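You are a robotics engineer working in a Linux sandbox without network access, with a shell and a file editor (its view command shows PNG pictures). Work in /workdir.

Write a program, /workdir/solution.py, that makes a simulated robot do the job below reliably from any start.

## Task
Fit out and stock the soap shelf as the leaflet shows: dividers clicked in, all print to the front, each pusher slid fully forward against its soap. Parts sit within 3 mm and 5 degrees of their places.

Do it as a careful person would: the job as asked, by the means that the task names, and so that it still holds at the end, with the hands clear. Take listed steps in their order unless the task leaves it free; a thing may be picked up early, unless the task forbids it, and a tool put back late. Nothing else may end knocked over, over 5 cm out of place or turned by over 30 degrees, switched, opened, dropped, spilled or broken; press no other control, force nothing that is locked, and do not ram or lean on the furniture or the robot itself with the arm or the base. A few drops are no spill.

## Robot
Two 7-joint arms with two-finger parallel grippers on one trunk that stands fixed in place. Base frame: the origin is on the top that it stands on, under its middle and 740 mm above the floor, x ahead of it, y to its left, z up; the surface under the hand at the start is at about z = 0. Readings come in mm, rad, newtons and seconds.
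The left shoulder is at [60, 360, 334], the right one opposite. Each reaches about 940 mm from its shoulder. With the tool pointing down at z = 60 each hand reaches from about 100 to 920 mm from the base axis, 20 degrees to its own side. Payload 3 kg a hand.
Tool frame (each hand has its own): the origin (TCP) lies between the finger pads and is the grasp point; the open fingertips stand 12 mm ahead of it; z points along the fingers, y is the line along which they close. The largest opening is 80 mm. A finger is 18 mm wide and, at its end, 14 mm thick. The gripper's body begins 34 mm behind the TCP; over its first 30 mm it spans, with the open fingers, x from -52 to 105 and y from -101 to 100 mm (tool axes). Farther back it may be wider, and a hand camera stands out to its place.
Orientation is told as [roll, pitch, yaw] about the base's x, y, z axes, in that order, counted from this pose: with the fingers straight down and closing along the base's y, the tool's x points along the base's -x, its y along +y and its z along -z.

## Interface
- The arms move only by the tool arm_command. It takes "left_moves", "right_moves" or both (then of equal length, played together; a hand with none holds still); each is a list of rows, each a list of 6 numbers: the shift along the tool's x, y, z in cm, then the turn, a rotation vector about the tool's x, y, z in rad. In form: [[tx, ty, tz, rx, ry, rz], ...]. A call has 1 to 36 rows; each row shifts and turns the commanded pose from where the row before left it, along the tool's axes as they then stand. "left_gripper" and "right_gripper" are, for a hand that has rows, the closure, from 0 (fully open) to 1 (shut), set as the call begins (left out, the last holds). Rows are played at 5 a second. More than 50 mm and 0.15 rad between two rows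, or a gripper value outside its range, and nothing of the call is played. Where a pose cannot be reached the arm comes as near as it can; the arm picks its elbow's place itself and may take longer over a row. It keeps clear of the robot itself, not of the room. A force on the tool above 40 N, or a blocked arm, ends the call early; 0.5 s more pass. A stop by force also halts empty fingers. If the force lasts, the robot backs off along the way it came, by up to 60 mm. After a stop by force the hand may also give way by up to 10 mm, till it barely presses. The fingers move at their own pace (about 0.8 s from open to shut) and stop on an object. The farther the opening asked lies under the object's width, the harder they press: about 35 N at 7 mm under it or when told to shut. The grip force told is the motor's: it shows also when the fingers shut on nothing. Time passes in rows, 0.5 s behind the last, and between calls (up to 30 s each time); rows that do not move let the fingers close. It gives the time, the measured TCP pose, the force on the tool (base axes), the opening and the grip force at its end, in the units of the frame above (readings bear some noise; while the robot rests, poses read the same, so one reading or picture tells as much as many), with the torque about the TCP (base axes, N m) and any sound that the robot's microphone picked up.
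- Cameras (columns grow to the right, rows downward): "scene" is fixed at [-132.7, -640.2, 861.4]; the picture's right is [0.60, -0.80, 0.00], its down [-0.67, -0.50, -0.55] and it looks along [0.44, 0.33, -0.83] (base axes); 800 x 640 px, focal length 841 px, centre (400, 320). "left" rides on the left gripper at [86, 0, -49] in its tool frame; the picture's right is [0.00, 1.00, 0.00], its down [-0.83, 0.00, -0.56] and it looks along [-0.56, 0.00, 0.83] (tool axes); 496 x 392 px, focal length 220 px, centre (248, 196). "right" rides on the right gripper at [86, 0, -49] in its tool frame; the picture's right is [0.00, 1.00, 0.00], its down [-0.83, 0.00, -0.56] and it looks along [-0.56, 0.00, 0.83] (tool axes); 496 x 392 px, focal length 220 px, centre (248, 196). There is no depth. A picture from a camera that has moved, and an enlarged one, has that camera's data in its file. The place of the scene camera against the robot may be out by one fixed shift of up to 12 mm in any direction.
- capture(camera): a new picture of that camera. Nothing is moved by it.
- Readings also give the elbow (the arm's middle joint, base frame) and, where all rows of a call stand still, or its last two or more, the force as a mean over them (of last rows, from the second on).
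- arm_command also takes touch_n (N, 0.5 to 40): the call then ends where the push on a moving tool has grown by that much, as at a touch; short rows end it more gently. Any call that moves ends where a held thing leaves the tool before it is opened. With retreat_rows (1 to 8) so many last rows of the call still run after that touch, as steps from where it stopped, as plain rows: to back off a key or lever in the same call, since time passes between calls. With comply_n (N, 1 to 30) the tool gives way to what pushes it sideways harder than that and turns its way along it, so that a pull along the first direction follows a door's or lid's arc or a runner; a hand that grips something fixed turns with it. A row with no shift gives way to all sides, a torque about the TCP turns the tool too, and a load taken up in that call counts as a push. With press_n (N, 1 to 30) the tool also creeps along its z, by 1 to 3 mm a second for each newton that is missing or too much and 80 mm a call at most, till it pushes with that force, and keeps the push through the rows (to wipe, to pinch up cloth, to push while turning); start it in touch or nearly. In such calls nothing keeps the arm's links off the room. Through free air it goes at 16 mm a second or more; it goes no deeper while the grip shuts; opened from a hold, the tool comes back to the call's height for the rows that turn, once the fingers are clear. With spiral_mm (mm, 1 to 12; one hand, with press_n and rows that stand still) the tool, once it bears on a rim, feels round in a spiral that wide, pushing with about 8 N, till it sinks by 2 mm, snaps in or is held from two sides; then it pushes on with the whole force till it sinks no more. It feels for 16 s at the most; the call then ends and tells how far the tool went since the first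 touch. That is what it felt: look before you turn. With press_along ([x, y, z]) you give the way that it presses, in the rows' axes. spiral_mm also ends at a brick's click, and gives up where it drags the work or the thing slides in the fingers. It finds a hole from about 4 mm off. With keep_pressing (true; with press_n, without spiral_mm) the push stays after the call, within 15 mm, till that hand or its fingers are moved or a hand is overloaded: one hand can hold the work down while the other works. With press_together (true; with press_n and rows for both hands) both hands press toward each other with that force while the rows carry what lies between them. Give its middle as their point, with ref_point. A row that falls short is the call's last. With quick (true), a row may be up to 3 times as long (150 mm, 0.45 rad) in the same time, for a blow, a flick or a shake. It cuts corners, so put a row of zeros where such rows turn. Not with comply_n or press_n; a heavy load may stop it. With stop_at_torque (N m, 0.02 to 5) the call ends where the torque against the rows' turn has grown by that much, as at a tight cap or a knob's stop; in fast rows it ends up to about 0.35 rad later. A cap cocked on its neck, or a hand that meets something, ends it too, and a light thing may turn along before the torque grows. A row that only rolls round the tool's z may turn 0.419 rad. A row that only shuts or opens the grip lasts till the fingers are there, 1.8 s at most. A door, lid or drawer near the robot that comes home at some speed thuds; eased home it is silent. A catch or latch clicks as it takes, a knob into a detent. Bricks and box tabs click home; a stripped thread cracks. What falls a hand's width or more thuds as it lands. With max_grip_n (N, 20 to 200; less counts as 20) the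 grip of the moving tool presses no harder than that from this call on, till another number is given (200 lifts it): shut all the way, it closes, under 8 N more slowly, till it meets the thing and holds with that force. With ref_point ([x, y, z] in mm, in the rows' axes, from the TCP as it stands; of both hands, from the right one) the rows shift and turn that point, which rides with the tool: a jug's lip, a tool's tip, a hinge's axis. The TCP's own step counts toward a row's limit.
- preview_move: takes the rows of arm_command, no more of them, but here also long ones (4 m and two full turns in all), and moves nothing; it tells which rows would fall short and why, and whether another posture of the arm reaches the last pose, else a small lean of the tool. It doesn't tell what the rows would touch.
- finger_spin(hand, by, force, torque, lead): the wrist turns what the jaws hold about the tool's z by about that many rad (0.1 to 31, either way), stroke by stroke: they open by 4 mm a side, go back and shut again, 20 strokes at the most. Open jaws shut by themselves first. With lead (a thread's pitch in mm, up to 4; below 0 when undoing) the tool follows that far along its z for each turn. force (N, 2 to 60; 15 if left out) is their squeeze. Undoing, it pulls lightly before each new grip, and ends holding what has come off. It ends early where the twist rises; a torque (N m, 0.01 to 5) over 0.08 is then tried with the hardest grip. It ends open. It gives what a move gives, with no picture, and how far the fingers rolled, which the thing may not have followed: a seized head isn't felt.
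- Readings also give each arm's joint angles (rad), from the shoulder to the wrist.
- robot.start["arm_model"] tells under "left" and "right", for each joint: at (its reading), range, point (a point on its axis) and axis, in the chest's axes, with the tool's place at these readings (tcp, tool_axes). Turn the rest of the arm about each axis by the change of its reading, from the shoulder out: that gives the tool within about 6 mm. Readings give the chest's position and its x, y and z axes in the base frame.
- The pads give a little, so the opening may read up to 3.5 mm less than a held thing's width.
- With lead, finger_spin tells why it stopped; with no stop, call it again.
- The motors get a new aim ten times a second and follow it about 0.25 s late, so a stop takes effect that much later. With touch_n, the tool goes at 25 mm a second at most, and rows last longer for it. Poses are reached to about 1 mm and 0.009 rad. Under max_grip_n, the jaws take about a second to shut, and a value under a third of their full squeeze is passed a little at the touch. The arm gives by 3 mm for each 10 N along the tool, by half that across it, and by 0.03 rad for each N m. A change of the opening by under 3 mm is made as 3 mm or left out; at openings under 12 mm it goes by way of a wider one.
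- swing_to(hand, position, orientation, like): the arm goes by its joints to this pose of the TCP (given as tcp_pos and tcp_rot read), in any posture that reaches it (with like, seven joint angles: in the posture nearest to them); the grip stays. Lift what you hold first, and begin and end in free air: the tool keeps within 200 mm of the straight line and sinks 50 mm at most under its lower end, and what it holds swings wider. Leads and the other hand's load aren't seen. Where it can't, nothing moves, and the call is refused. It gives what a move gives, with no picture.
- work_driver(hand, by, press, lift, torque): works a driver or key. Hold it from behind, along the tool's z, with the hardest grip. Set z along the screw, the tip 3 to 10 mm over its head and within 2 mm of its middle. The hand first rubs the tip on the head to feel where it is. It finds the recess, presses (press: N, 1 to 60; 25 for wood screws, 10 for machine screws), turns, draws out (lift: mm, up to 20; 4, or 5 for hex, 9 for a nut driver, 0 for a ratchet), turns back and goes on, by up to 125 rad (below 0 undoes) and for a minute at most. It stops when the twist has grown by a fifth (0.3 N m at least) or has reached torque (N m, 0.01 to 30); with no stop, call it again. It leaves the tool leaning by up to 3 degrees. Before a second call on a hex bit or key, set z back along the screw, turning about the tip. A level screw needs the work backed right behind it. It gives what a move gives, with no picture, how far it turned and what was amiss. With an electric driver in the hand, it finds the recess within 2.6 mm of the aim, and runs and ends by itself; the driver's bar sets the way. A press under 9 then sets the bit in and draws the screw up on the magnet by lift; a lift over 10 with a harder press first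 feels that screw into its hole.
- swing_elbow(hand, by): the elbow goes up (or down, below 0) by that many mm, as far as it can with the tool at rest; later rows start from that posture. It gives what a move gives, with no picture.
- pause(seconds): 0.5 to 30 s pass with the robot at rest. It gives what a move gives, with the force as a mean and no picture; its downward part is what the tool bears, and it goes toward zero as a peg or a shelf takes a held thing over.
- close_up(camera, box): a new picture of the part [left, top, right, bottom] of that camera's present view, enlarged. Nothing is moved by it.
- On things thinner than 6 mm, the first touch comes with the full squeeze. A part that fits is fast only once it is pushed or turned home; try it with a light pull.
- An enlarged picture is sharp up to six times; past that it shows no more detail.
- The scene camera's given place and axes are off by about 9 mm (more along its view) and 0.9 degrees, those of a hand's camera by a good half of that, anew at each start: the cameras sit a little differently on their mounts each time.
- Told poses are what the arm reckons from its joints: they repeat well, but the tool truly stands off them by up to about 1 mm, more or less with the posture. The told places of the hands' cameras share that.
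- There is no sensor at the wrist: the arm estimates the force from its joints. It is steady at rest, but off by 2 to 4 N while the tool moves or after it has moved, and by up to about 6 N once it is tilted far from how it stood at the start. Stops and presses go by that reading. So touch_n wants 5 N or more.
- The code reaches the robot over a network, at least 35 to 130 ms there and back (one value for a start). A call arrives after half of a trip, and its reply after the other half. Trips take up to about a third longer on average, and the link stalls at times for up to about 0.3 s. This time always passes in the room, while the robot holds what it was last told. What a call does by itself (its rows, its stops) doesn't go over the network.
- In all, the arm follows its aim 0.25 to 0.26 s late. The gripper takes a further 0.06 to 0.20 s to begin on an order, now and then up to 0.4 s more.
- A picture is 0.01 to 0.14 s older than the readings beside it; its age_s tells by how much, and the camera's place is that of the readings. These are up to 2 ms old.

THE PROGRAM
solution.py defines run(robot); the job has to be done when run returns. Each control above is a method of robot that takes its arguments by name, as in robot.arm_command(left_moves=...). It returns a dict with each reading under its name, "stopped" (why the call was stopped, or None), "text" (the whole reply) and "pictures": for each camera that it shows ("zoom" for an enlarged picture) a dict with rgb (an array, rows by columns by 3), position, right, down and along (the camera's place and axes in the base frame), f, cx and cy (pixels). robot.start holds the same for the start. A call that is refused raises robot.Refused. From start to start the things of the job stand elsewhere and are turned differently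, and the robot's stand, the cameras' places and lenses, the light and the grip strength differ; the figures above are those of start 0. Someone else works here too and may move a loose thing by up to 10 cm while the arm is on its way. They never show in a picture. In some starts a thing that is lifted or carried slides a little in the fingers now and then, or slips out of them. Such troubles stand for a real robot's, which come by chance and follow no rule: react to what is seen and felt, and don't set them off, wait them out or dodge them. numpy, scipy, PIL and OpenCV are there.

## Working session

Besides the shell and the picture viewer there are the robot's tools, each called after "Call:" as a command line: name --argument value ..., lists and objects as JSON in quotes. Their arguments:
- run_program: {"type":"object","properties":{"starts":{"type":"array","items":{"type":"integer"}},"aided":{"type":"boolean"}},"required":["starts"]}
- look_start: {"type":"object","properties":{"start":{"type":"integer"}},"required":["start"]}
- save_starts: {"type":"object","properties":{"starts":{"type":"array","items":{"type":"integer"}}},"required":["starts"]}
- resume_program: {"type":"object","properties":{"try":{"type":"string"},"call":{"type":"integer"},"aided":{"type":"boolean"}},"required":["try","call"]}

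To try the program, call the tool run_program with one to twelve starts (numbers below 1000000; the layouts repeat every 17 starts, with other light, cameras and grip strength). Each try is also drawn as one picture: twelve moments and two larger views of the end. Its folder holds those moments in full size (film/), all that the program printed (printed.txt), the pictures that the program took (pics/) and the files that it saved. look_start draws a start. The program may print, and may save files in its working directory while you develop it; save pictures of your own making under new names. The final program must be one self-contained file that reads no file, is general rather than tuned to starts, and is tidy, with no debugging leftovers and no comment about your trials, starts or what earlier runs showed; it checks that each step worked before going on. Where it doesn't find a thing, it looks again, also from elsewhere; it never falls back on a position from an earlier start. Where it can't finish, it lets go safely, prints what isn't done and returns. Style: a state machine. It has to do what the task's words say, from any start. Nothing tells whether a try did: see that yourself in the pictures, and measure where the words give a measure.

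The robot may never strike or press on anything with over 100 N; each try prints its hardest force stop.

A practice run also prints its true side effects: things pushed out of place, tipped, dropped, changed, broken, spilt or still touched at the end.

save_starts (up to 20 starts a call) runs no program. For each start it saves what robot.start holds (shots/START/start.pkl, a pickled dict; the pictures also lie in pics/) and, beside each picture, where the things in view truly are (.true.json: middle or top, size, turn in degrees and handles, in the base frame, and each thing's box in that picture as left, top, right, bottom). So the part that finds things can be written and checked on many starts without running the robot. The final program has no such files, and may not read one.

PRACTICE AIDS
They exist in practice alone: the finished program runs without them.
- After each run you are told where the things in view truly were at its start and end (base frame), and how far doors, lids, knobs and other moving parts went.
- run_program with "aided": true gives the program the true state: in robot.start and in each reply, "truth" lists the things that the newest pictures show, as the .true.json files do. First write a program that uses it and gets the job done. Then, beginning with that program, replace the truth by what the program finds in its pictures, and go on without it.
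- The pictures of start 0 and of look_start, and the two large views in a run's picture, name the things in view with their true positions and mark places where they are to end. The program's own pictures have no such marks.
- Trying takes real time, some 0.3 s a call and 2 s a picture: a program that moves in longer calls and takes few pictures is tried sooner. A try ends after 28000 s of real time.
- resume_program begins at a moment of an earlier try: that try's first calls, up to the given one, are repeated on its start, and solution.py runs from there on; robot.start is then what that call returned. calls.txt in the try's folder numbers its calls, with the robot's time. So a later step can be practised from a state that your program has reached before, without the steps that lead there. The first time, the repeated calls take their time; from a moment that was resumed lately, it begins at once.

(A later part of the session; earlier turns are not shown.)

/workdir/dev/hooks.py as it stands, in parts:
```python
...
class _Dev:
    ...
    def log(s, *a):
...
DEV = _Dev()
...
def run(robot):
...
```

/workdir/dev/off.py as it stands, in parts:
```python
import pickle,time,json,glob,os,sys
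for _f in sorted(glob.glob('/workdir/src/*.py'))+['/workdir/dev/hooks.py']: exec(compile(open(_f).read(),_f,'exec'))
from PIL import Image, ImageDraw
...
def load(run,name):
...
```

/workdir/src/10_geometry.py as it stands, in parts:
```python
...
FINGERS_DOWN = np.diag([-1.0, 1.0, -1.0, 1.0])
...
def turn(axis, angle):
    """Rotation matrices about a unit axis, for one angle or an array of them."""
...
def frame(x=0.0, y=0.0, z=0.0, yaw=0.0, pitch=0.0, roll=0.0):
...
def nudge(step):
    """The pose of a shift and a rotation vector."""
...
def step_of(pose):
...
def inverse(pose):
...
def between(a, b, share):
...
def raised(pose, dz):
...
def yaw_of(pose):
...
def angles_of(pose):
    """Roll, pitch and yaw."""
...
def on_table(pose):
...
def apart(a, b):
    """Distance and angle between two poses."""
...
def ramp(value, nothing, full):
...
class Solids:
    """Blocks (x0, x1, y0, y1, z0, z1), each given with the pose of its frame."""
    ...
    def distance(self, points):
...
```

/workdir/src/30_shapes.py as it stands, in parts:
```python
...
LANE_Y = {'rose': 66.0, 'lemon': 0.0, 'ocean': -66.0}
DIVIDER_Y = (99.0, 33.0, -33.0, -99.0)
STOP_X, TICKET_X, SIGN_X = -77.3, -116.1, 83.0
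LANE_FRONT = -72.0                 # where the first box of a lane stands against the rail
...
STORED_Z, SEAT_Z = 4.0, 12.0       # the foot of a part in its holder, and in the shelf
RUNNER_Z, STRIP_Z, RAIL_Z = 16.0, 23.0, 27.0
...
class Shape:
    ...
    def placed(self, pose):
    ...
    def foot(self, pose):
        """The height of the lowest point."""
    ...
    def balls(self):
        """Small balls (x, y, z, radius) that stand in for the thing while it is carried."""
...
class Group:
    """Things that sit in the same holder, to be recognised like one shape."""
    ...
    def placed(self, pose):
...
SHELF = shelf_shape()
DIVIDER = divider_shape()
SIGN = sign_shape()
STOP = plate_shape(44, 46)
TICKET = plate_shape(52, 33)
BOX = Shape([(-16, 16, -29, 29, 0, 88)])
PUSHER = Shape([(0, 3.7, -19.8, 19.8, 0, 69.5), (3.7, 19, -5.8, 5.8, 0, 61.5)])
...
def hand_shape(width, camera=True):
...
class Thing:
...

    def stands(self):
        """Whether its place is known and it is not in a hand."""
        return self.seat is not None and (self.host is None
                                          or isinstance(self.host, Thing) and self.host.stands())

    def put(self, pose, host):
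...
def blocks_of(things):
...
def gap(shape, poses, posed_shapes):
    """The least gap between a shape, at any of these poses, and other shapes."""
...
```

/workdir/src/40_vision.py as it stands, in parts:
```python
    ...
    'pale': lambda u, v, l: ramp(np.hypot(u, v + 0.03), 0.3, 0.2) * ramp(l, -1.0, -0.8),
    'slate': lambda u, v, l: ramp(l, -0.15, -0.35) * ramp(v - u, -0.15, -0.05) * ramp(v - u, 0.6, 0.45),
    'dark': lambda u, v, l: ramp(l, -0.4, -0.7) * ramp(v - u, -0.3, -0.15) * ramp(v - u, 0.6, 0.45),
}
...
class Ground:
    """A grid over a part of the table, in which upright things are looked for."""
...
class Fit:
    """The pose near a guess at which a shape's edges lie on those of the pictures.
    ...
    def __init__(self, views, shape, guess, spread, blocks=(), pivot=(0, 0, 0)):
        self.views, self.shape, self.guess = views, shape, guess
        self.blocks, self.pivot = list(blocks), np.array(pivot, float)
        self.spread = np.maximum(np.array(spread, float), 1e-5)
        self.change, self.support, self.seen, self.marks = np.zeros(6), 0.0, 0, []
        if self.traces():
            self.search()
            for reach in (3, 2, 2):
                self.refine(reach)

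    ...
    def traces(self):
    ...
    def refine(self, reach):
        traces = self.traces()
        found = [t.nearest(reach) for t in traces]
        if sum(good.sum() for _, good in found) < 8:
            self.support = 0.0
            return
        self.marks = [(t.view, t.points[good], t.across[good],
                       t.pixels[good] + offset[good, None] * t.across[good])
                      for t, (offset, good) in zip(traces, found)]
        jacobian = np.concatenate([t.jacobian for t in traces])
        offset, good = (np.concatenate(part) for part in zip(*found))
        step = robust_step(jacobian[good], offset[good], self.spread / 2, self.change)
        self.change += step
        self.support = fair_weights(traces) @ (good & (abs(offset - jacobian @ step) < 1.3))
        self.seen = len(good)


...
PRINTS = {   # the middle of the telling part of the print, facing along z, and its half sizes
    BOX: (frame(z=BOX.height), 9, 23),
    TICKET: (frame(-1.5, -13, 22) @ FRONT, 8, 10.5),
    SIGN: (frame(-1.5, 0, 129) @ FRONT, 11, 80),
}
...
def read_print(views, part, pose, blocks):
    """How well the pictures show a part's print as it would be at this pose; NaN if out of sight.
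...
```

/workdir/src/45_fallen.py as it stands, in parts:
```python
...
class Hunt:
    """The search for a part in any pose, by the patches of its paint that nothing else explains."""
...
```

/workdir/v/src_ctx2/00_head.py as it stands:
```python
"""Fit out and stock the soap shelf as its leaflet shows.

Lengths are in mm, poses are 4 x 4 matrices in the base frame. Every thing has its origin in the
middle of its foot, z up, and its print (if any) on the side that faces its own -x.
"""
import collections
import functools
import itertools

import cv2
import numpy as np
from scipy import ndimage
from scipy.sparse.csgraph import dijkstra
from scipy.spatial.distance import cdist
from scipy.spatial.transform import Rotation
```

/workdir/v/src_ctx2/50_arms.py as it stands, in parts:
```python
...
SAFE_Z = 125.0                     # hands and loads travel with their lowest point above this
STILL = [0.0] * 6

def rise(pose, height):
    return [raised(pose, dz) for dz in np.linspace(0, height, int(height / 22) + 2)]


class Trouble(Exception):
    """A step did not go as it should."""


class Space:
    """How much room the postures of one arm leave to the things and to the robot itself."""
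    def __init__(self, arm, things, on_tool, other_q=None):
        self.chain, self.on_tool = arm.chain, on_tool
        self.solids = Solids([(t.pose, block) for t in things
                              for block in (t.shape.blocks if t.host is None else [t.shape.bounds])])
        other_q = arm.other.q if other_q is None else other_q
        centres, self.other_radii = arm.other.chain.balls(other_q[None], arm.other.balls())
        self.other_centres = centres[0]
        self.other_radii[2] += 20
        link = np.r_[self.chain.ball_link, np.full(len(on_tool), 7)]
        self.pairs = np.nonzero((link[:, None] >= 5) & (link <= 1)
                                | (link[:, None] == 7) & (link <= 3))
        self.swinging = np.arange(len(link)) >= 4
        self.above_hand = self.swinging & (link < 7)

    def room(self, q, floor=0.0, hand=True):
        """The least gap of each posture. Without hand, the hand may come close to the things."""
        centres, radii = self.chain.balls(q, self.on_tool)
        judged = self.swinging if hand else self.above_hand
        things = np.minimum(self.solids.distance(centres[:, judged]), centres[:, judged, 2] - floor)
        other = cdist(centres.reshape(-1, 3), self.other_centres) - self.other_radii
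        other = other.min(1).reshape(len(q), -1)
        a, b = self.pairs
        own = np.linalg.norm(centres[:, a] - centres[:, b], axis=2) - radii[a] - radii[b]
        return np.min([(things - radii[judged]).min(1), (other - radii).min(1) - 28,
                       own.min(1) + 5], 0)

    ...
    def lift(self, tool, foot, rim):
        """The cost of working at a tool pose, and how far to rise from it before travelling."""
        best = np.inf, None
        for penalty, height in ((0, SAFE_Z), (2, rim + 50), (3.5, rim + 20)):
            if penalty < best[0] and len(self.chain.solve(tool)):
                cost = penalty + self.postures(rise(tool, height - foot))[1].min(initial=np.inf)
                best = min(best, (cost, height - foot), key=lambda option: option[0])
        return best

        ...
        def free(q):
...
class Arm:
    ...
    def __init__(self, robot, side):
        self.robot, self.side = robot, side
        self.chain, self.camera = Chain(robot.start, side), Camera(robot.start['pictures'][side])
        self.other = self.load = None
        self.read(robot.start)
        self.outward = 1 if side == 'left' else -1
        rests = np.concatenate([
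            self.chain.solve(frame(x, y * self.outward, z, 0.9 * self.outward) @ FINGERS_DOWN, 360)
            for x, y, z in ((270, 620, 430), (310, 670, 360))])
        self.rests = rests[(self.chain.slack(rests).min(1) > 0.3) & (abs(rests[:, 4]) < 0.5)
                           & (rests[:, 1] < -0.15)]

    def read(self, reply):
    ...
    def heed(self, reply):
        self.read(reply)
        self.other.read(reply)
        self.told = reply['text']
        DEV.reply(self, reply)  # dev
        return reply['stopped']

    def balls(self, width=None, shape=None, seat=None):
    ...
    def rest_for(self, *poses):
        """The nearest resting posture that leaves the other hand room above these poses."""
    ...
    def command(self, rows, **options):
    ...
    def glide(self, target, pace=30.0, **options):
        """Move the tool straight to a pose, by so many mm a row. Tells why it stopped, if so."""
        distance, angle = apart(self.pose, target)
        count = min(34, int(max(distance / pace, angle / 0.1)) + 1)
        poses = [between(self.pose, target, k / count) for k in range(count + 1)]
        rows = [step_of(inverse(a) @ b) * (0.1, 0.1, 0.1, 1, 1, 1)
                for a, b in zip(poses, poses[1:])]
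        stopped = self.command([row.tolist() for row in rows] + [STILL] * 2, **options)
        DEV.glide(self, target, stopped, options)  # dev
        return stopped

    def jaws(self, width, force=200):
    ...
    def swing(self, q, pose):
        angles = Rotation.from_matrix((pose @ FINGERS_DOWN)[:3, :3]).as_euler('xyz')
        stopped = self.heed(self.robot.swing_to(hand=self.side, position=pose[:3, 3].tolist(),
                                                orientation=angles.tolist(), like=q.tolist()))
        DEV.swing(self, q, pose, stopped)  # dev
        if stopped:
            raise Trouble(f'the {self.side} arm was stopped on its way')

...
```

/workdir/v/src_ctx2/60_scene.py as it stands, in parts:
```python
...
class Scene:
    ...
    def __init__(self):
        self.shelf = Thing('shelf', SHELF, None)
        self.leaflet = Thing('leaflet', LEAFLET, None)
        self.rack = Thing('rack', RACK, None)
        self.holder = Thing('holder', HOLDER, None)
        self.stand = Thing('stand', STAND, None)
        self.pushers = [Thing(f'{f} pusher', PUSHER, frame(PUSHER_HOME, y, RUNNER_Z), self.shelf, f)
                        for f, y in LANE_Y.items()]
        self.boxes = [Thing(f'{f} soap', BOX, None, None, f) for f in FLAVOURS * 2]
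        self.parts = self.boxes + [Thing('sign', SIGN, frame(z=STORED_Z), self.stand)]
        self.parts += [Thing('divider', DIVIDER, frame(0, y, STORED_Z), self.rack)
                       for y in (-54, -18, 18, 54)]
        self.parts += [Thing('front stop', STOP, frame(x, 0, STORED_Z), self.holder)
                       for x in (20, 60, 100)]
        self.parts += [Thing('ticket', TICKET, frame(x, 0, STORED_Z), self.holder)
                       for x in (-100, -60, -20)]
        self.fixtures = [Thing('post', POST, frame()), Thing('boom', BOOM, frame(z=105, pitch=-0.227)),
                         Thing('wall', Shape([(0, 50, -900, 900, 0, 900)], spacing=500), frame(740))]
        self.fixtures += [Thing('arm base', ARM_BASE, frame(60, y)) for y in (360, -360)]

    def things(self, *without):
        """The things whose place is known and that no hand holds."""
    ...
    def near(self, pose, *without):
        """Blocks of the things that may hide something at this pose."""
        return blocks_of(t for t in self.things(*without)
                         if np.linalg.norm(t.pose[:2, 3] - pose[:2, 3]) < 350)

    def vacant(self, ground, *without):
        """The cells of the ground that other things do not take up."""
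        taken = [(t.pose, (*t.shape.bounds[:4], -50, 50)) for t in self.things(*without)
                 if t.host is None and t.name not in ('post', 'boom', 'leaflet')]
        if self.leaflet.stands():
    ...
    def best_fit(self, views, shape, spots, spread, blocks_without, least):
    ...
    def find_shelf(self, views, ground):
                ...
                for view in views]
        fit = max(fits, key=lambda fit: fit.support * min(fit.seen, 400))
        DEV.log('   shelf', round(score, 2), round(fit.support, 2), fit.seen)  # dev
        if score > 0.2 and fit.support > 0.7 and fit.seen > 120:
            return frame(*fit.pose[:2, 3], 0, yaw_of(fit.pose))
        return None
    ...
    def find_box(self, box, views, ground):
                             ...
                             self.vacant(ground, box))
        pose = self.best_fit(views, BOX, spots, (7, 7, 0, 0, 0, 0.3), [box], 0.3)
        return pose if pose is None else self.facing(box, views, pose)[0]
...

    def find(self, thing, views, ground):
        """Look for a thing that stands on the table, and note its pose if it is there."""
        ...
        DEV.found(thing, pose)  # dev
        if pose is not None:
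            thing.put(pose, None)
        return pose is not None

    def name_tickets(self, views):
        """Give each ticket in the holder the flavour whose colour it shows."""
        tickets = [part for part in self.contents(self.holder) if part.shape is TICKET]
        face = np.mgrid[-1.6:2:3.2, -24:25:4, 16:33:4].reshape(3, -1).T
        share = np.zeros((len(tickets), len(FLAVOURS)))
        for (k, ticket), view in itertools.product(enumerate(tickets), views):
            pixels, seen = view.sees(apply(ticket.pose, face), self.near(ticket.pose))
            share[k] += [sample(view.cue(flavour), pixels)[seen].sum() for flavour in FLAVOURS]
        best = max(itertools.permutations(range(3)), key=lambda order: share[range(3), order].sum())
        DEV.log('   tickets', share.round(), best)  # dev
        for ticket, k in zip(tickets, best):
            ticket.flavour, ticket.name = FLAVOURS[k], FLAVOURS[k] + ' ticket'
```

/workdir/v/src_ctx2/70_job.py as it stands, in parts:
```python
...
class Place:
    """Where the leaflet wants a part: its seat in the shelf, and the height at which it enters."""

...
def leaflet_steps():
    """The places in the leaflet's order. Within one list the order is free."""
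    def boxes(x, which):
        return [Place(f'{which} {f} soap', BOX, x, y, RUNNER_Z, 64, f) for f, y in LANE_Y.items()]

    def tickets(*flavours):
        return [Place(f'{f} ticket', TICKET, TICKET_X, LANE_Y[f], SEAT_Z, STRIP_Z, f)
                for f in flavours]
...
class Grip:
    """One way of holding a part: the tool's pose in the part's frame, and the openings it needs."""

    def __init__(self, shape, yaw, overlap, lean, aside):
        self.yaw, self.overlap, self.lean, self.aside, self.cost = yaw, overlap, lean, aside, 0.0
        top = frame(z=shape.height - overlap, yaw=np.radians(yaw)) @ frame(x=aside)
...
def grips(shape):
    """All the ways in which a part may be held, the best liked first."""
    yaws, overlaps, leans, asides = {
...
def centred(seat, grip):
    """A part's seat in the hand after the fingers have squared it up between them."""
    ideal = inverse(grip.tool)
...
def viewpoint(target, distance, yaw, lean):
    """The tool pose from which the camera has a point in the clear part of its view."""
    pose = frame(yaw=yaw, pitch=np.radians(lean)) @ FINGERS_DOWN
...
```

View /workdir/v/a.png

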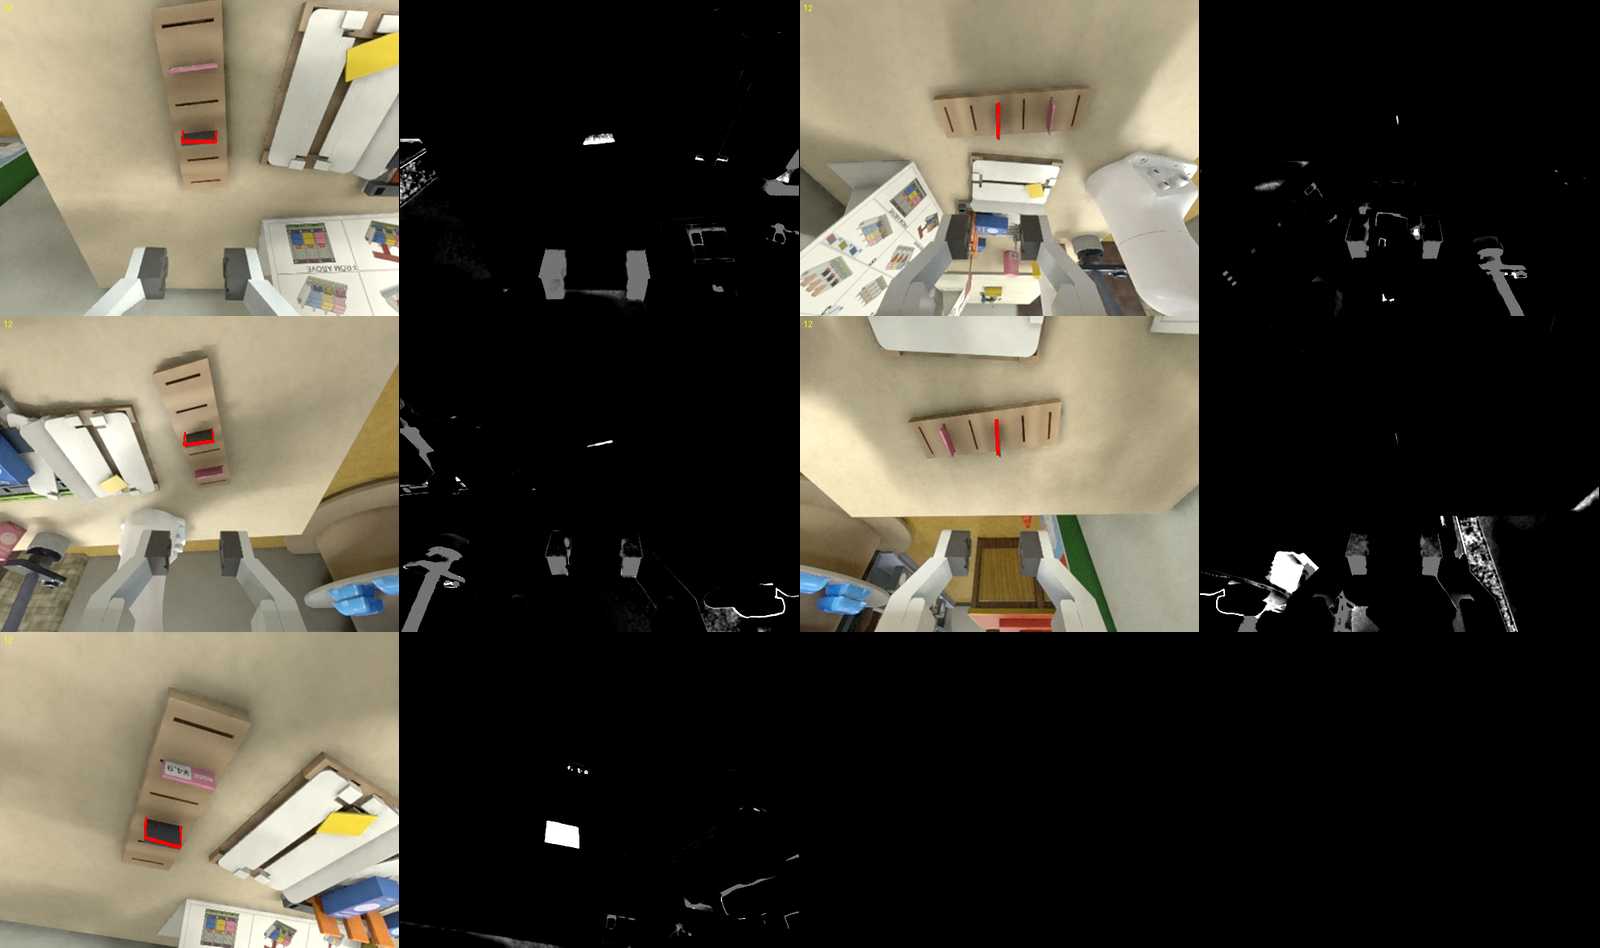

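```bash
cd /workdir; python3 - <<'E'
p='src/40_vision.py'; s=open(p).read()
s=s.replace("""    'slate': lambda u, v, l: ramp(l, -0.15, -0.35) * ramp(v - u, -0.15, -0.05) * ramp(v - u, 0.6, 0.45),
""","""    'slate': lambda u, v, l: (ramp(l, -0.15, -0.35) * ramp(v - u - 0.2 * l, -0.1, 0.0)
                              * ramp(v - u, 0.6, 0.45)),
""")
open(p,'w').write(s)

p='src/60_scene.py'; s=open(p).read()
i=s.index("        pose = self.best_fit(views, BOX, spots"); j=s.index("    def find(self")
s=s[:i]+'''        return self.best_fit(views, BOX, spots, (7, 7, 0, 0, 0, 0.3), [box], 0.3)

'''+s[j:]
s=s.replace('''        if pose is not None:
            thing.put(pose, None)
        return pose is not None
''','''        if pose is not None:
            thing.put(pose, None)
            if thing.shape is BOX:
                thing.flips = BOX.flips(Z)
                self.orient(thing, views)
        return pose is not None

    def orient(self, part, views):
        """Of the poses that look alike in outline, keep those that the print allows."""
        if len(part.flips) > 1:
            blocks = self.near(part.pose, part)
            scores = np.array([read_print(views, part, part.pose @ flip, blocks)
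                               for flip in part.flips])
            order = np.argsort(-np.nan_to_num(scores, nan=0.3), kind='stable')
            if scores[order[0]] > 0.45 and not scores[order[1]] > scores[order[0]] - 0.18:
                order = order[:1]
            elif np.isnan(scores).any():
                order = [k for k in order if not scores[k] < 0.3]
            DEV.log('   orient', part.name, scores, order)  # dev
            first = part.flips[order[0]]
            part.seat = part.seat @ first
            part.flips = [inverse(first) @ part.flips[k] for k in order]

    def lose(self, part, *also_at):
        part.last_seen = [part.pose, *also_at]
        part.seat = part.host = None

    def lost(self):
        return [part for part in self.parts if part.seat is None]

    def hunt(self, part, views, around, reach):
        """Look for a part in any attitude, and note its pose if it is there."""
        pose = Hunt(views, part, self.things(part)).run(around, reach, part.last_seen)
        if pose is None:
            return False
        part.put(pose, None)
        flips = part.shape.flips(*((Z,) if part.shape in (DIVIDER, SIGN) else (X, Y, Z)))
        flips.sort(key=lambda flip: -np.trace((pose @ flip)[:3, :3].T @ part.last_seen[-1][:3, :3]))
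        part.seat = pose @ flips[0]
        part.flips = [inverse(flips[0]) @ flip for flip in flips[:4 if part.shape in PRINTS else 1]]
        self.orient(part, views)
        DEV.found(part, part.pose)  # dev
        return True

    def sight(self, host, views, spread):
        """Correct the pose of the shelf or of a holder. Gives the fit, or None if it isn't there."""
        contents = self.contents(host)
        if host is self.shelf:
            shape, blocks = SHELF, blocks_of(self.pushers + contents)
        else:
            shape, blocks = Group(contents), blocks_of([host])
        fit = Fit(views, shape, host.pose, spread, self.near(host.pose, host) + blocks)
        DEV.fit(host.name, fit)  # dev
        if fit.support < 0.6:
            return None
        host.seat = on_table(fit.pose)
        return fit

    def gone(self, part, views):
        """Whether the pictures show the place where a part should be, but not the part."""
        fit = Fit(views, part.shape, part.pose, (4, 4, 2, 0.03, 0.03, 0.08),
                  self.near(part.pose, part), part.shape.middle)
        DEV.log('   review', part.name, part.pose[:2, 3].round(), round(float(fit.support), 2), fit.visible)  # dev
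        return fit.visible > 0.3 * len(part.shape.points) and fit.support < 0.5

    def review(self, views, around, reach):
        """Bring the things near a point up to date. Parts that have left their pose become lost."""
        def within(thing):
            return np.linalg.norm(thing.pose[:2, 3] - around[:2]) < reach

        for host in filter(within, (self.shelf, self.rack, self.holder, self.stand)):
            if host is self.shelf or self.contents(host):
                if self.sight(host, views, (10, 10, 1, 0, 0, 0.08)) is None:
                    x, y = host.pose[:2, 3]
                    self.find(host, views, Ground(x - 300, x + 300, y - 300, y + 300, 3.0))
        for part in [p for p in self.parts if p.stands() and within(p) and self.gone(p, views)]:
            self.lose(part)
''')
s=s.replace("return frame(*fit.pose[:2, 3], 0, yaw_of(fit.pose))","return on_table(fit.pose)")
s=s.replace('''        """Blocks of the things that may hide something at this pose."""
        return blocks_of(t for t in self.things(*without)
                         if np.linalg.norm(t.pose[:2, 3] - pose[:2, 3]) < 350)''','''        """Blocks of the things that may hide something at this pose."""
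        held = [part for part in self.parts if part.held() and part not in without]
        return blocks_of(t for t in self.things(*without) + held
                         if np.linalg.norm(t.pose[:2, 3] - pose[:2, 3]) < 350)''')
s=s.replace('''        taken = [(t.pose, (*t.shape.bounds[:4], -50, 50)) for t in self.things(*without)''','''        taken = [(t.pose, t.shape.bounds + (0, 0, 0, 0, -50, 50)) for t in self.things(*without)''')
open(p,'w').write(s)

p='src/30_shapes.py'; s=open(p).read()
s=s.replace('''    def stands(self):
        """Whether its place is known and it is not in a hand."""
        return self.seat is not None and (self.host is None
                                          or isinstance(self.host, Thing) and self.host.stands())
''','''    def held(self):
        return self.host is not None and not isinstance(self.host, Thing)

    def stands(self):
        """Whether its place is known and it is not in a hand."""
        return self.seat is not None and not self.held() and (self.host is None or self.host.stands())
''')
open(p,'w').write(s)

p='src/40_vision.py'; s=open(p).read()
s=s.replace('''        self.change, self.support, self.seen, self.marks = np.zeros(6), 0.0, 0, []
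        if self.traces():
''','''        self.change, self.support, self.marks = np.zeros(6), 0.0, []
        self.visible = sum(len(trace.points) for trace in self.traces())
        if self.visible:
''').replace("        self.seen = len(good)\n","")
open(p,'w').write(s)
import re
for p in ('src/60_scene.py','dev/hooks.py'):
    s=open(p).read(); s=s.replace('fit.seen','fit.visible'); open(p,'w').write(s)

p='src/50_arms.py'; s=open(p).read()
s=s.replace('''def rise(pose, height):
    return [raised(pose, dz) for dz in np.linspace(0, height, int(height / 22) + 2)]


class Trouble(Exception):
    """A step did not go as it should."""
''','''def above(tool, height):
    """The pose so far over a tool pose, setting out square to the line along which it closes."""
    return frame(*(height * Z - min(height, 40) * tool[2, 1] * tool[:3, 1])) @ tool


def behind(tool, distance):
    return tool @ frame(z=-distance)


def path_from(tool, length, way=above):
    return [way(tool, part) for part in np.linspace(0, length, int(length / 22) + 2)]


def rows_through(poses):
    return [(step_of(inverse(a) @ b) * (0.1, 0.1, 0.1, 1, 1, 1)).tolist()
            for a, b in zip(poses, poses[1:])]


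class Trouble(Exception):
    """A step did not go as it should."""


class Slip(Trouble):
    """What a hand held has left its fingers."""
''')
s=s.replace('''        self.above_hand = self.swinging & (link < 7)
''','''        self.hand, self.other_hand = link == 7, len(self.chain.ball_link)
''')
s=s.replace('''        """The least gap of each posture. Without hand, the hand may come close to the things."""''','''        """The least gap of each posture. Without hand, it may near the things and the other hand."""''')
s=s.replace('''        judged = self.swinging if hand else self.above_hand
''','''        judged = self.swinging if hand else self.swinging & ~self.hand
''')
s=s.replace('''        other = other.min(1).reshape(len(q), -1)
''','''        other = other.reshape(len(q), len(radii), -1)
        if not hand:
            other[:, self.hand, self.other_hand - 2:] = np.inf
            other[:, self.other_hand - 2:, self.other_hand:] = np.inf
        other = other.min(2)
''')
s=s.replace("self.postures(rise(tool, height - foot))","self.postures(path_from(tool, height - foot))")
s=s.replace('''        for penalty, height in ((0, SAFE_Z), (2, rim + 50), (3.5, rim + 20)):''','''        for penalty, height in ((0, max(SAFE_Z, rim + 50)), (2, rim + 50), (3.5, rim + 20)):''')
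s=s.replace('''        self.other = self.load = None
''','''        self.other = self.load = self.grip = None
''')
s=s.replace('''        self.read(reply)
        self.other.read(reply)
        self.told = reply['text']
        DEV.reply(self, reply)  # dev
        return reply['stopped']
''','''        """Take in a reply, and make sure that the hands still hold what they held."""
        self.told, stopped = reply['text'], reply['stopped']
        DEV.reply(self, reply)  # dev
        if 'left the tool' in self.told:
            reply = self.robot.pause(seconds=1.5)
        for arm in (self, self.other):
            arm.read(reply)
        for arm in (self, self.other):
            if arm.load and arm.width < 0.4 * arm.grip.width:
                raise Slip(f'the {arm.load.name} has slipped out of the {arm.side} hand')
        return stopped
''')
s=s.replace('''        poses = [between(self.pose, target, k / count) for k in range(count + 1)]
        rows = [step_of(inverse(a) @ b) * (0.1, 0.1, 0.1, 1, 1, 1)
                for a, b in zip(poses, poses[1:])]
        stopped = self.command([row.tolist() for row in rows] + [STILL] * 2, **options)
        DEV.glide(self, target, stopped, options)  # dev
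        return stopped
''','''        rows = rows_through([between(self.pose, target, k / count) for k in range(count + 1)])
        stopped = self.command(rows + [STILL] * 2, **options)
        DEV.glide(self, target, stopped, options)  # dev
        return stopped

    def move(self, target, pace=30.0):
        """Glide through free air."""
        if self.glide(target, pace) or apart(self.pose, target)[0] > 5:
            raise Trouble(f'the {self.side} hand did not get where it should')

    def can_follow(self, path):
        moves = {self.side + '_moves': rows_through([self.pose, *path])}
        text = self.robot.preview_move(**moves)['text']
        if 'every row is in reach' not in text: DEV.log('   preview', text[:200])  # dev
        return 'every row is in reach' in text
''')
s=s.replace('''        angles = Rotation.from_matrix((pose @ FINGERS_DOWN)[:3, :3]).as_euler('xyz')
''','''        angles = np.array(angles_of(pose @ FINGERS_DOWN))
''')
open(p,'w').write(s)
E
cat > src/65_plans.py <<'E'


# ------------------------------------------------------------------- the leaflet and the grips

class Place:
    """Where the leaflet wants a part: its seat in the shelf, and the height at which it enters."""

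    def __init__(self, name, shape, x, y, z, rim, flavour=None):
        self.name, self.shape, self.flavour = name, shape, flavour
        self.seat, self.rim, self.part = frame(x, y, z), rim, None

    def takes(self, part):
        return (part.shape, part.flavour) == (self.shape, self.flavour)

    def filled(self):
        return self.part is not None and self.part.stands() and self.part.host is not None


def leaflet_steps():
    """The places in the leaflet's order. Within one list the order is free."""
    def boxes(x, which):
        return [Place(f'{which} {f} soap', BOX, x, y, RUNNER_Z, 64, f) for f, y in LANE_Y.items()]

    def tickets(*flavours):
        return [Place(f'{f} ticket', TICKET, TICKET_X, LANE_Y[f], SEAT_Z, STRIP_Z, f)
                for f in flavours]

    return [[Place('divider', DIVIDER, 0, y, SEAT_Z, RAIL_Z) for y in DIVIDER_Y],
            [Place('front stop', STOP, STOP_X, y, SEAT_Z, RAIL_Z) for y in LANE_Y.values()],
            boxes(LANE_FRONT + 20, 'first'), boxes(LANE_FRONT + 76, 'second'),
            [Place(f'{f} pusher', PUSHER, LANE_FRONT + 64, y, RUNNER_Z, None, f)
             for f, y in LANE_Y.items()],
            tickets('rose', 'ocean'), tickets('lemon'),
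            [Place('sign', SIGN, SIGN_X, 0, SEAT_Z, RAIL_Z)]]


class Grip:
    """One way of holding a part: the tool's pose in the part's frame, and the openings it needs.

    Grips of one kind differ only by a shift. A pinch takes a plate that lies flat by its edges.
    """

    def __init__(self, tool, width, overlap, kind, cost, pinch, gentle):
        self.tool, self.width, self.overlap = tool, width, overlap
        self.kind, self.cost, self.pinch, self.force = kind, cost, pinch, 20 if gentle else 200
        self.wide, self.loose = (width + 14, width + 9) if width < 10 else (width + 16, width + 7)

    def at(self, seat):
        """This grip as it has turned out, with the part at that seat in the hand."""
        grip = copy.copy(self)
        grip.tool = inverse(seat)
        return grip

    def squared(self, seat):
        """A part's seat in the hand after the fingers have squared it up between them."""
        return nudge(step_of(seat @ self.tool) * (1, 0, 1, 0, 1, 0)) @ inverse(self.tool)


def block_grips(shape, block, up, across):
    """Grips that come onto one face of a block and close along one of its axes."""
    limits = np.reshape(block, (3, 2))
    face = np.eye(4)
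    face[:3, :3] = np.column_stack([np.cross(up, across), across, -up])
    length, width, depth = np.diff(limits)[:, 0] @ abs(face[:3, :3])
    face[:3, 3] = limits.mean(1) + up * depth / 2
    pinch, edgewise = depth < 10, shape is not BOX and width > 10
    if pinch:
        overlaps = {13: 0.5, 8: 0.7, 5: 1, 2.6: 2}
    else:
        overlaps = {TICKET: {13: 0, 9: 1, 6.5: 2}, BOX: {24: 0, 17: 1}}.get(shape, {21: 0, 15: 0.8, 10: 1.8})
    leans = (5, 10, 17, 26) if shape is TICKET and not pinch else (12, 24, 36)
    asides = () if length < 10 else (25, 50) if length > 100 else (length / 2 - 7 if pinch else length / 4,)
    leans, asides = ((0, *values, *np.negative(values)) for values in (leans, asides))
    for overlap, lean, aside in itertools.product(overlaps, leans, asides):
        tip = overlap - pinch * 9 * abs(np.sin(np.radians(lean)))
        if tip > 0.5:
            tool = behind(face @ frame(aside, 0, tip, pitch=np.radians(lean)), 12)
            cost = (overlaps[overlap] + abs(lean) / (5 if overlap < 3 else 18) + abs(aside) / 15
                    + 2 * (width > 55) + 1.5 * (edgewise != (shape is TICKET)))
            grip = Grip(tool, round(width), overlap, (*up, *across, lean), cost, pinch, edgewise)
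            grip.label = '%s/%s o%g l%d a%d' % (*('zyx.XYZ'[int(v @ (1, 2, 3)) + 3] for v in (up, across)), overlap, lean, aside)  # dev
            yield grip


@functools.cache
def grips(shape):
    """All the ways in which a part may be held, the best liked first."""
    blocks = [(-72, 72, -1.5, 1.5, 2, 52)] if shape is DIVIDER else shape.blocks
    axes = [*np.eye(3), *-np.eye(3)]
    every = [grip for block, up, across in itertools.product(blocks, axes, axes)
             if up @ across == 0 and np.subtract(block[1::2], block[0::2]) @ abs(across) < 60
             for grip in block_grips(shape, block, up, across)]
    if len(shape.blocks) > 1 or shape is BOX:
        every = [g for g in every if gap(shape, [np.eye(4)], [(hand_shape(g.width + 5), g.tool)]) > 2]
    return sorted(every, key=lambda grip: grip.cost)


def hands_agree(giving, taking):
    """Whether one hand can take a part from the other, and that one then draw back."""
    if giving.tool[:3, 2] @ taking.tool[:3, 2] > 0.55:
        return False
    giver, taker = hand_shape(giving.loose), hand_shape(taking.wide)
    return (gap(taker, [behind(taking.tool, back) for back in (0, 15, 35)], [(giver, giving.tool)]) > 4
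            and gap(giver, [behind(giving.tool, back) for back in (15, 35)], [(taker, taking.tool)]) > 4)


Leg = collections.namedtuple('Leg', 'cost arm grip opening short lift')
HAND_OVER_COST = 6.0


class Planner:
    """The ways of bringing a part to its place: in one hand, or passed from hand to hand.

    A leg is one hand's work at one end, 'take' or 'give'. Where the fingers have no room beside a
    seated ticket, they give it so many mm short of its seat.
    """

    def __init__(self, arms, busy, things, part, goal, rim, barred):
        self.arms, self.busy, self.things, self.part, self.barred = arms, busy, things, part, barred
        self.poses = {'take': part.pose, 'give': goal}
        lies_on = part.host.shape.height if part.stands() and part.host else part.shape.foot(part.pose)
        self.rims = {'take': lies_on, 'give': rim}
        self.rests = {arm: arm.other.rest_for(part.pose, goal) for arm in arms}
        self.fits, self.efforts = {}, {}

    def room(self, tool, opening, heights):
        hand, poses = hand_shape(opening), [above(tool, height) for height in heights]
        near = [(t.shape, t.pose) for t in self.things
                if Solids(t.shape.placed(t.pose)).distance(tool[:3, 3] + 50 * Z) < 170]
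        return min(hand.foot(poses[0]), gap(hand, poses, near) if near else np.inf)

    def fit(self, end, grip):
        """Cost, opening and shortfall with which the hand has room at one end; None if it has none."""
        tool = self.poses[end] @ grip.tool
        if tool[2, 2] > -0.62:
            return None
        if end == 'take':
            for penalty, opening in ((0, grip.wide), (1.5, grip.loose)):
                room = self.room(tool, opening, (2.5 * grip.pinch, 12, 25, 50, 75))
                if room > 1.8:
                    return penalty + 3 * ramp(room, 8, 2), opening, 0
        elif self.room(tool, grip.loose, (7 if self.part.shape is TICKET else 0, 30, 60)) > 0.8:
            short = next(s for s in range(8) if self.room(tool, grip.loose, (s,)) > 0.8)
            return short / 3, grip.loose, short
        return None

    def leg(self, end, arm, grip):
        if (end, arm, grip.kind) in self.barred:
            return None
        if (end, grip) not in self.fits:
            self.fits[end, grip] = self.fit(end, grip)
        if self.fits[end, grip] is None:
            return None
        cost, opening, short = self.fits[end, grip]
        key, pose, shape = (end, arm, grip.kind, grip.overlap), self.poses[end], self.part.shape
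        if key not in self.efforts:
            space = Space(arm, self.things, arm.balls(grip.wide, shape, inverse(grip.tool)), self.rests[arm])
            self.efforts[key] = space.lift(pose @ grip.tool, shape.foot(pose), self.rims[end])
        effort, lift = self.efforts[key]
        return Leg(cost + effort, arm, grip, opening, short, lift) if lift else None

    def direct(self):
        """The cost and the legs of the best way in one hand."""
        best = np.inf, []
        for grip, arm in itertools.product(grips(self.part.shape), self.arms):
            cost, legs = grip.cost + 0.4 * (arm is not self.busy), []
            for end in ('take', 'give'):
                tilted = (self.poses['give'] @ grip.tool)[2, 2] > -0.62
                leg = None if tilted or cost + 1 > best[0] else self.leg(end, arm, grip)
                cost, legs = cost + (leg.cost if leg else np.inf), legs + [leg]
            if cost < best[0]:
                best = cost, legs
        return best

    @functools.cache
    def legs(self, end, arm):
        """The best legs of an arm at one end."""
        found = []
        for grip in grips(self.part.shape):
            if len(found) >= 30 and grip.cost > found[0][0] + 1:
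                break
            leg = self.leg(end, arm, grip)
            if leg:
                bisect.insort(found, (grip.cost + leg.cost, leg), key=lambda entry: entry[0])
        return found[:40]

    def onward(self, arm, grip, twice):
        """The cost and the legs of the best hand-over that leads from a hold to the place."""
        if not twice:
            return next(((HAND_OVER_COST + cost, [leg]) for cost, leg in self.legs('give', arm.other)
                         if ('pass', grip.kind, leg.grip.kind) not in self.barred
                         and hands_agree(grip, leg.grip)), (np.inf, []))
        firm = [g for g in grips(self.part.shape) if g.kind[-1] == 0 and g.overlap > 7
                and ('pass', grip.kind, g.kind) not in self.barred]
        for middle in (g for g in firm if hands_agree(grip, g)):
            cost, legs = self.onward(arm.other, middle, False)
            if legs:
                first = Leg(0, arm.other, middle, middle.wide, 0, 0)
                return HAND_OVER_COST + middle.cost + cost, [first] + legs
        return np.inf, []

    def relayed(self):
        """The cost and the legs of the best way with hand-overs."""
        takes = sorted((entry for arm in self.arms for entry in self.legs('take', arm)),
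                       key=lambda entry: entry[0])
        best = np.inf, []
        for twice, (cost, leg) in itertools.product((False, True), takes):
            if cost + HAND_OVER_COST * (1 + twice) + 1 < best[0]:
                more, legs = self.onward(leg.arm, leg.grip, twice)
                if cost + more < best[0]:
                    best = cost + more, [leg] + legs
        return best


def viewpoint(target, distance, yaw, lean):
    """The tool pose from which the camera has a point in the clear part of its view."""
    pose = frame(yaw=yaw, pitch=np.radians(lean)) @ FINGERS_DOWN
    pose[:3, 3] = target - pose[:3, :3] @ ((86, 0, -49) + distance * np.array([-0.34, 0, 0.94]))
    return pose


def meetings(giver, tools, things):
    """Poses of a held part at which the other hand can come to one of these tool poses on it.

    Each is given as the giver's posture and pose and that tool pose, the most comfortable first.
    """
    random, taker, own = np.random.default_rng(0), giver.other, inverse(giver.load.seat)
    solids, found = Solids(blocks_of(things)), []
    for _ in range(400):
        tool = tools[random.integers(len(tools))]
        half = np.arccos(np.clip(own[:3, 2] @ tool[:3, 2], -1, 1)) / 2
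        facing = turn(X, np.array([-half, half]) * giver.outward) @ -Z
        rot = Rotation.align_vectors(facing, [own[:3, 2], tool[:3, 2]] + random.normal(0, 0.05, (2, 3)))[0]
        pose = frame(*random.uniform((280, -200, 200), (480, 200, 320)),
                     *random.uniform(-1, 1, 3) * (0.9, 0.6, 0.7))
        pose = pose @ nudge(np.r_[0, 0, 0, rot.as_rotvec()]) @ frame(*-giver.load.shape.middle)
        giver_space = Space(giver, things, giver.balls(), taker.rest_for(pose))
        postures, costs = giver_space.postures(path_from(pose @ own, 90, behind)[::-1])
        if len(costs):
            q = postures[costs.argmin()]
            taker_space = Space(taker, things, taker.balls(), q)
            more = taker_space.postures(path_from(pose @ tool, 110, behind))[1].min(initial=np.inf)
            over_things = ramp(solids.distance(pose[:3, 3] * (1, 1, 0)), 120, 0)
            if np.isfinite(more):
                found.append((costs.min() + more + 2 * over_things + pose[2, 3] / 150, q, pose @ own, tool))
        if len(found) == 12:
            break
    DEV.log('   meetings', _, [round(float(f[0]), 1) for f in found])  # dev
    return [entry[1:] for entry in sorted(found, key=lambda entry: entry[0])]
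E
sed -i 's/^import collections/import bisect\nimport collections\nimport copy/' src/00_head.py; python3 --version
```

```text
Python 3.13.15
```

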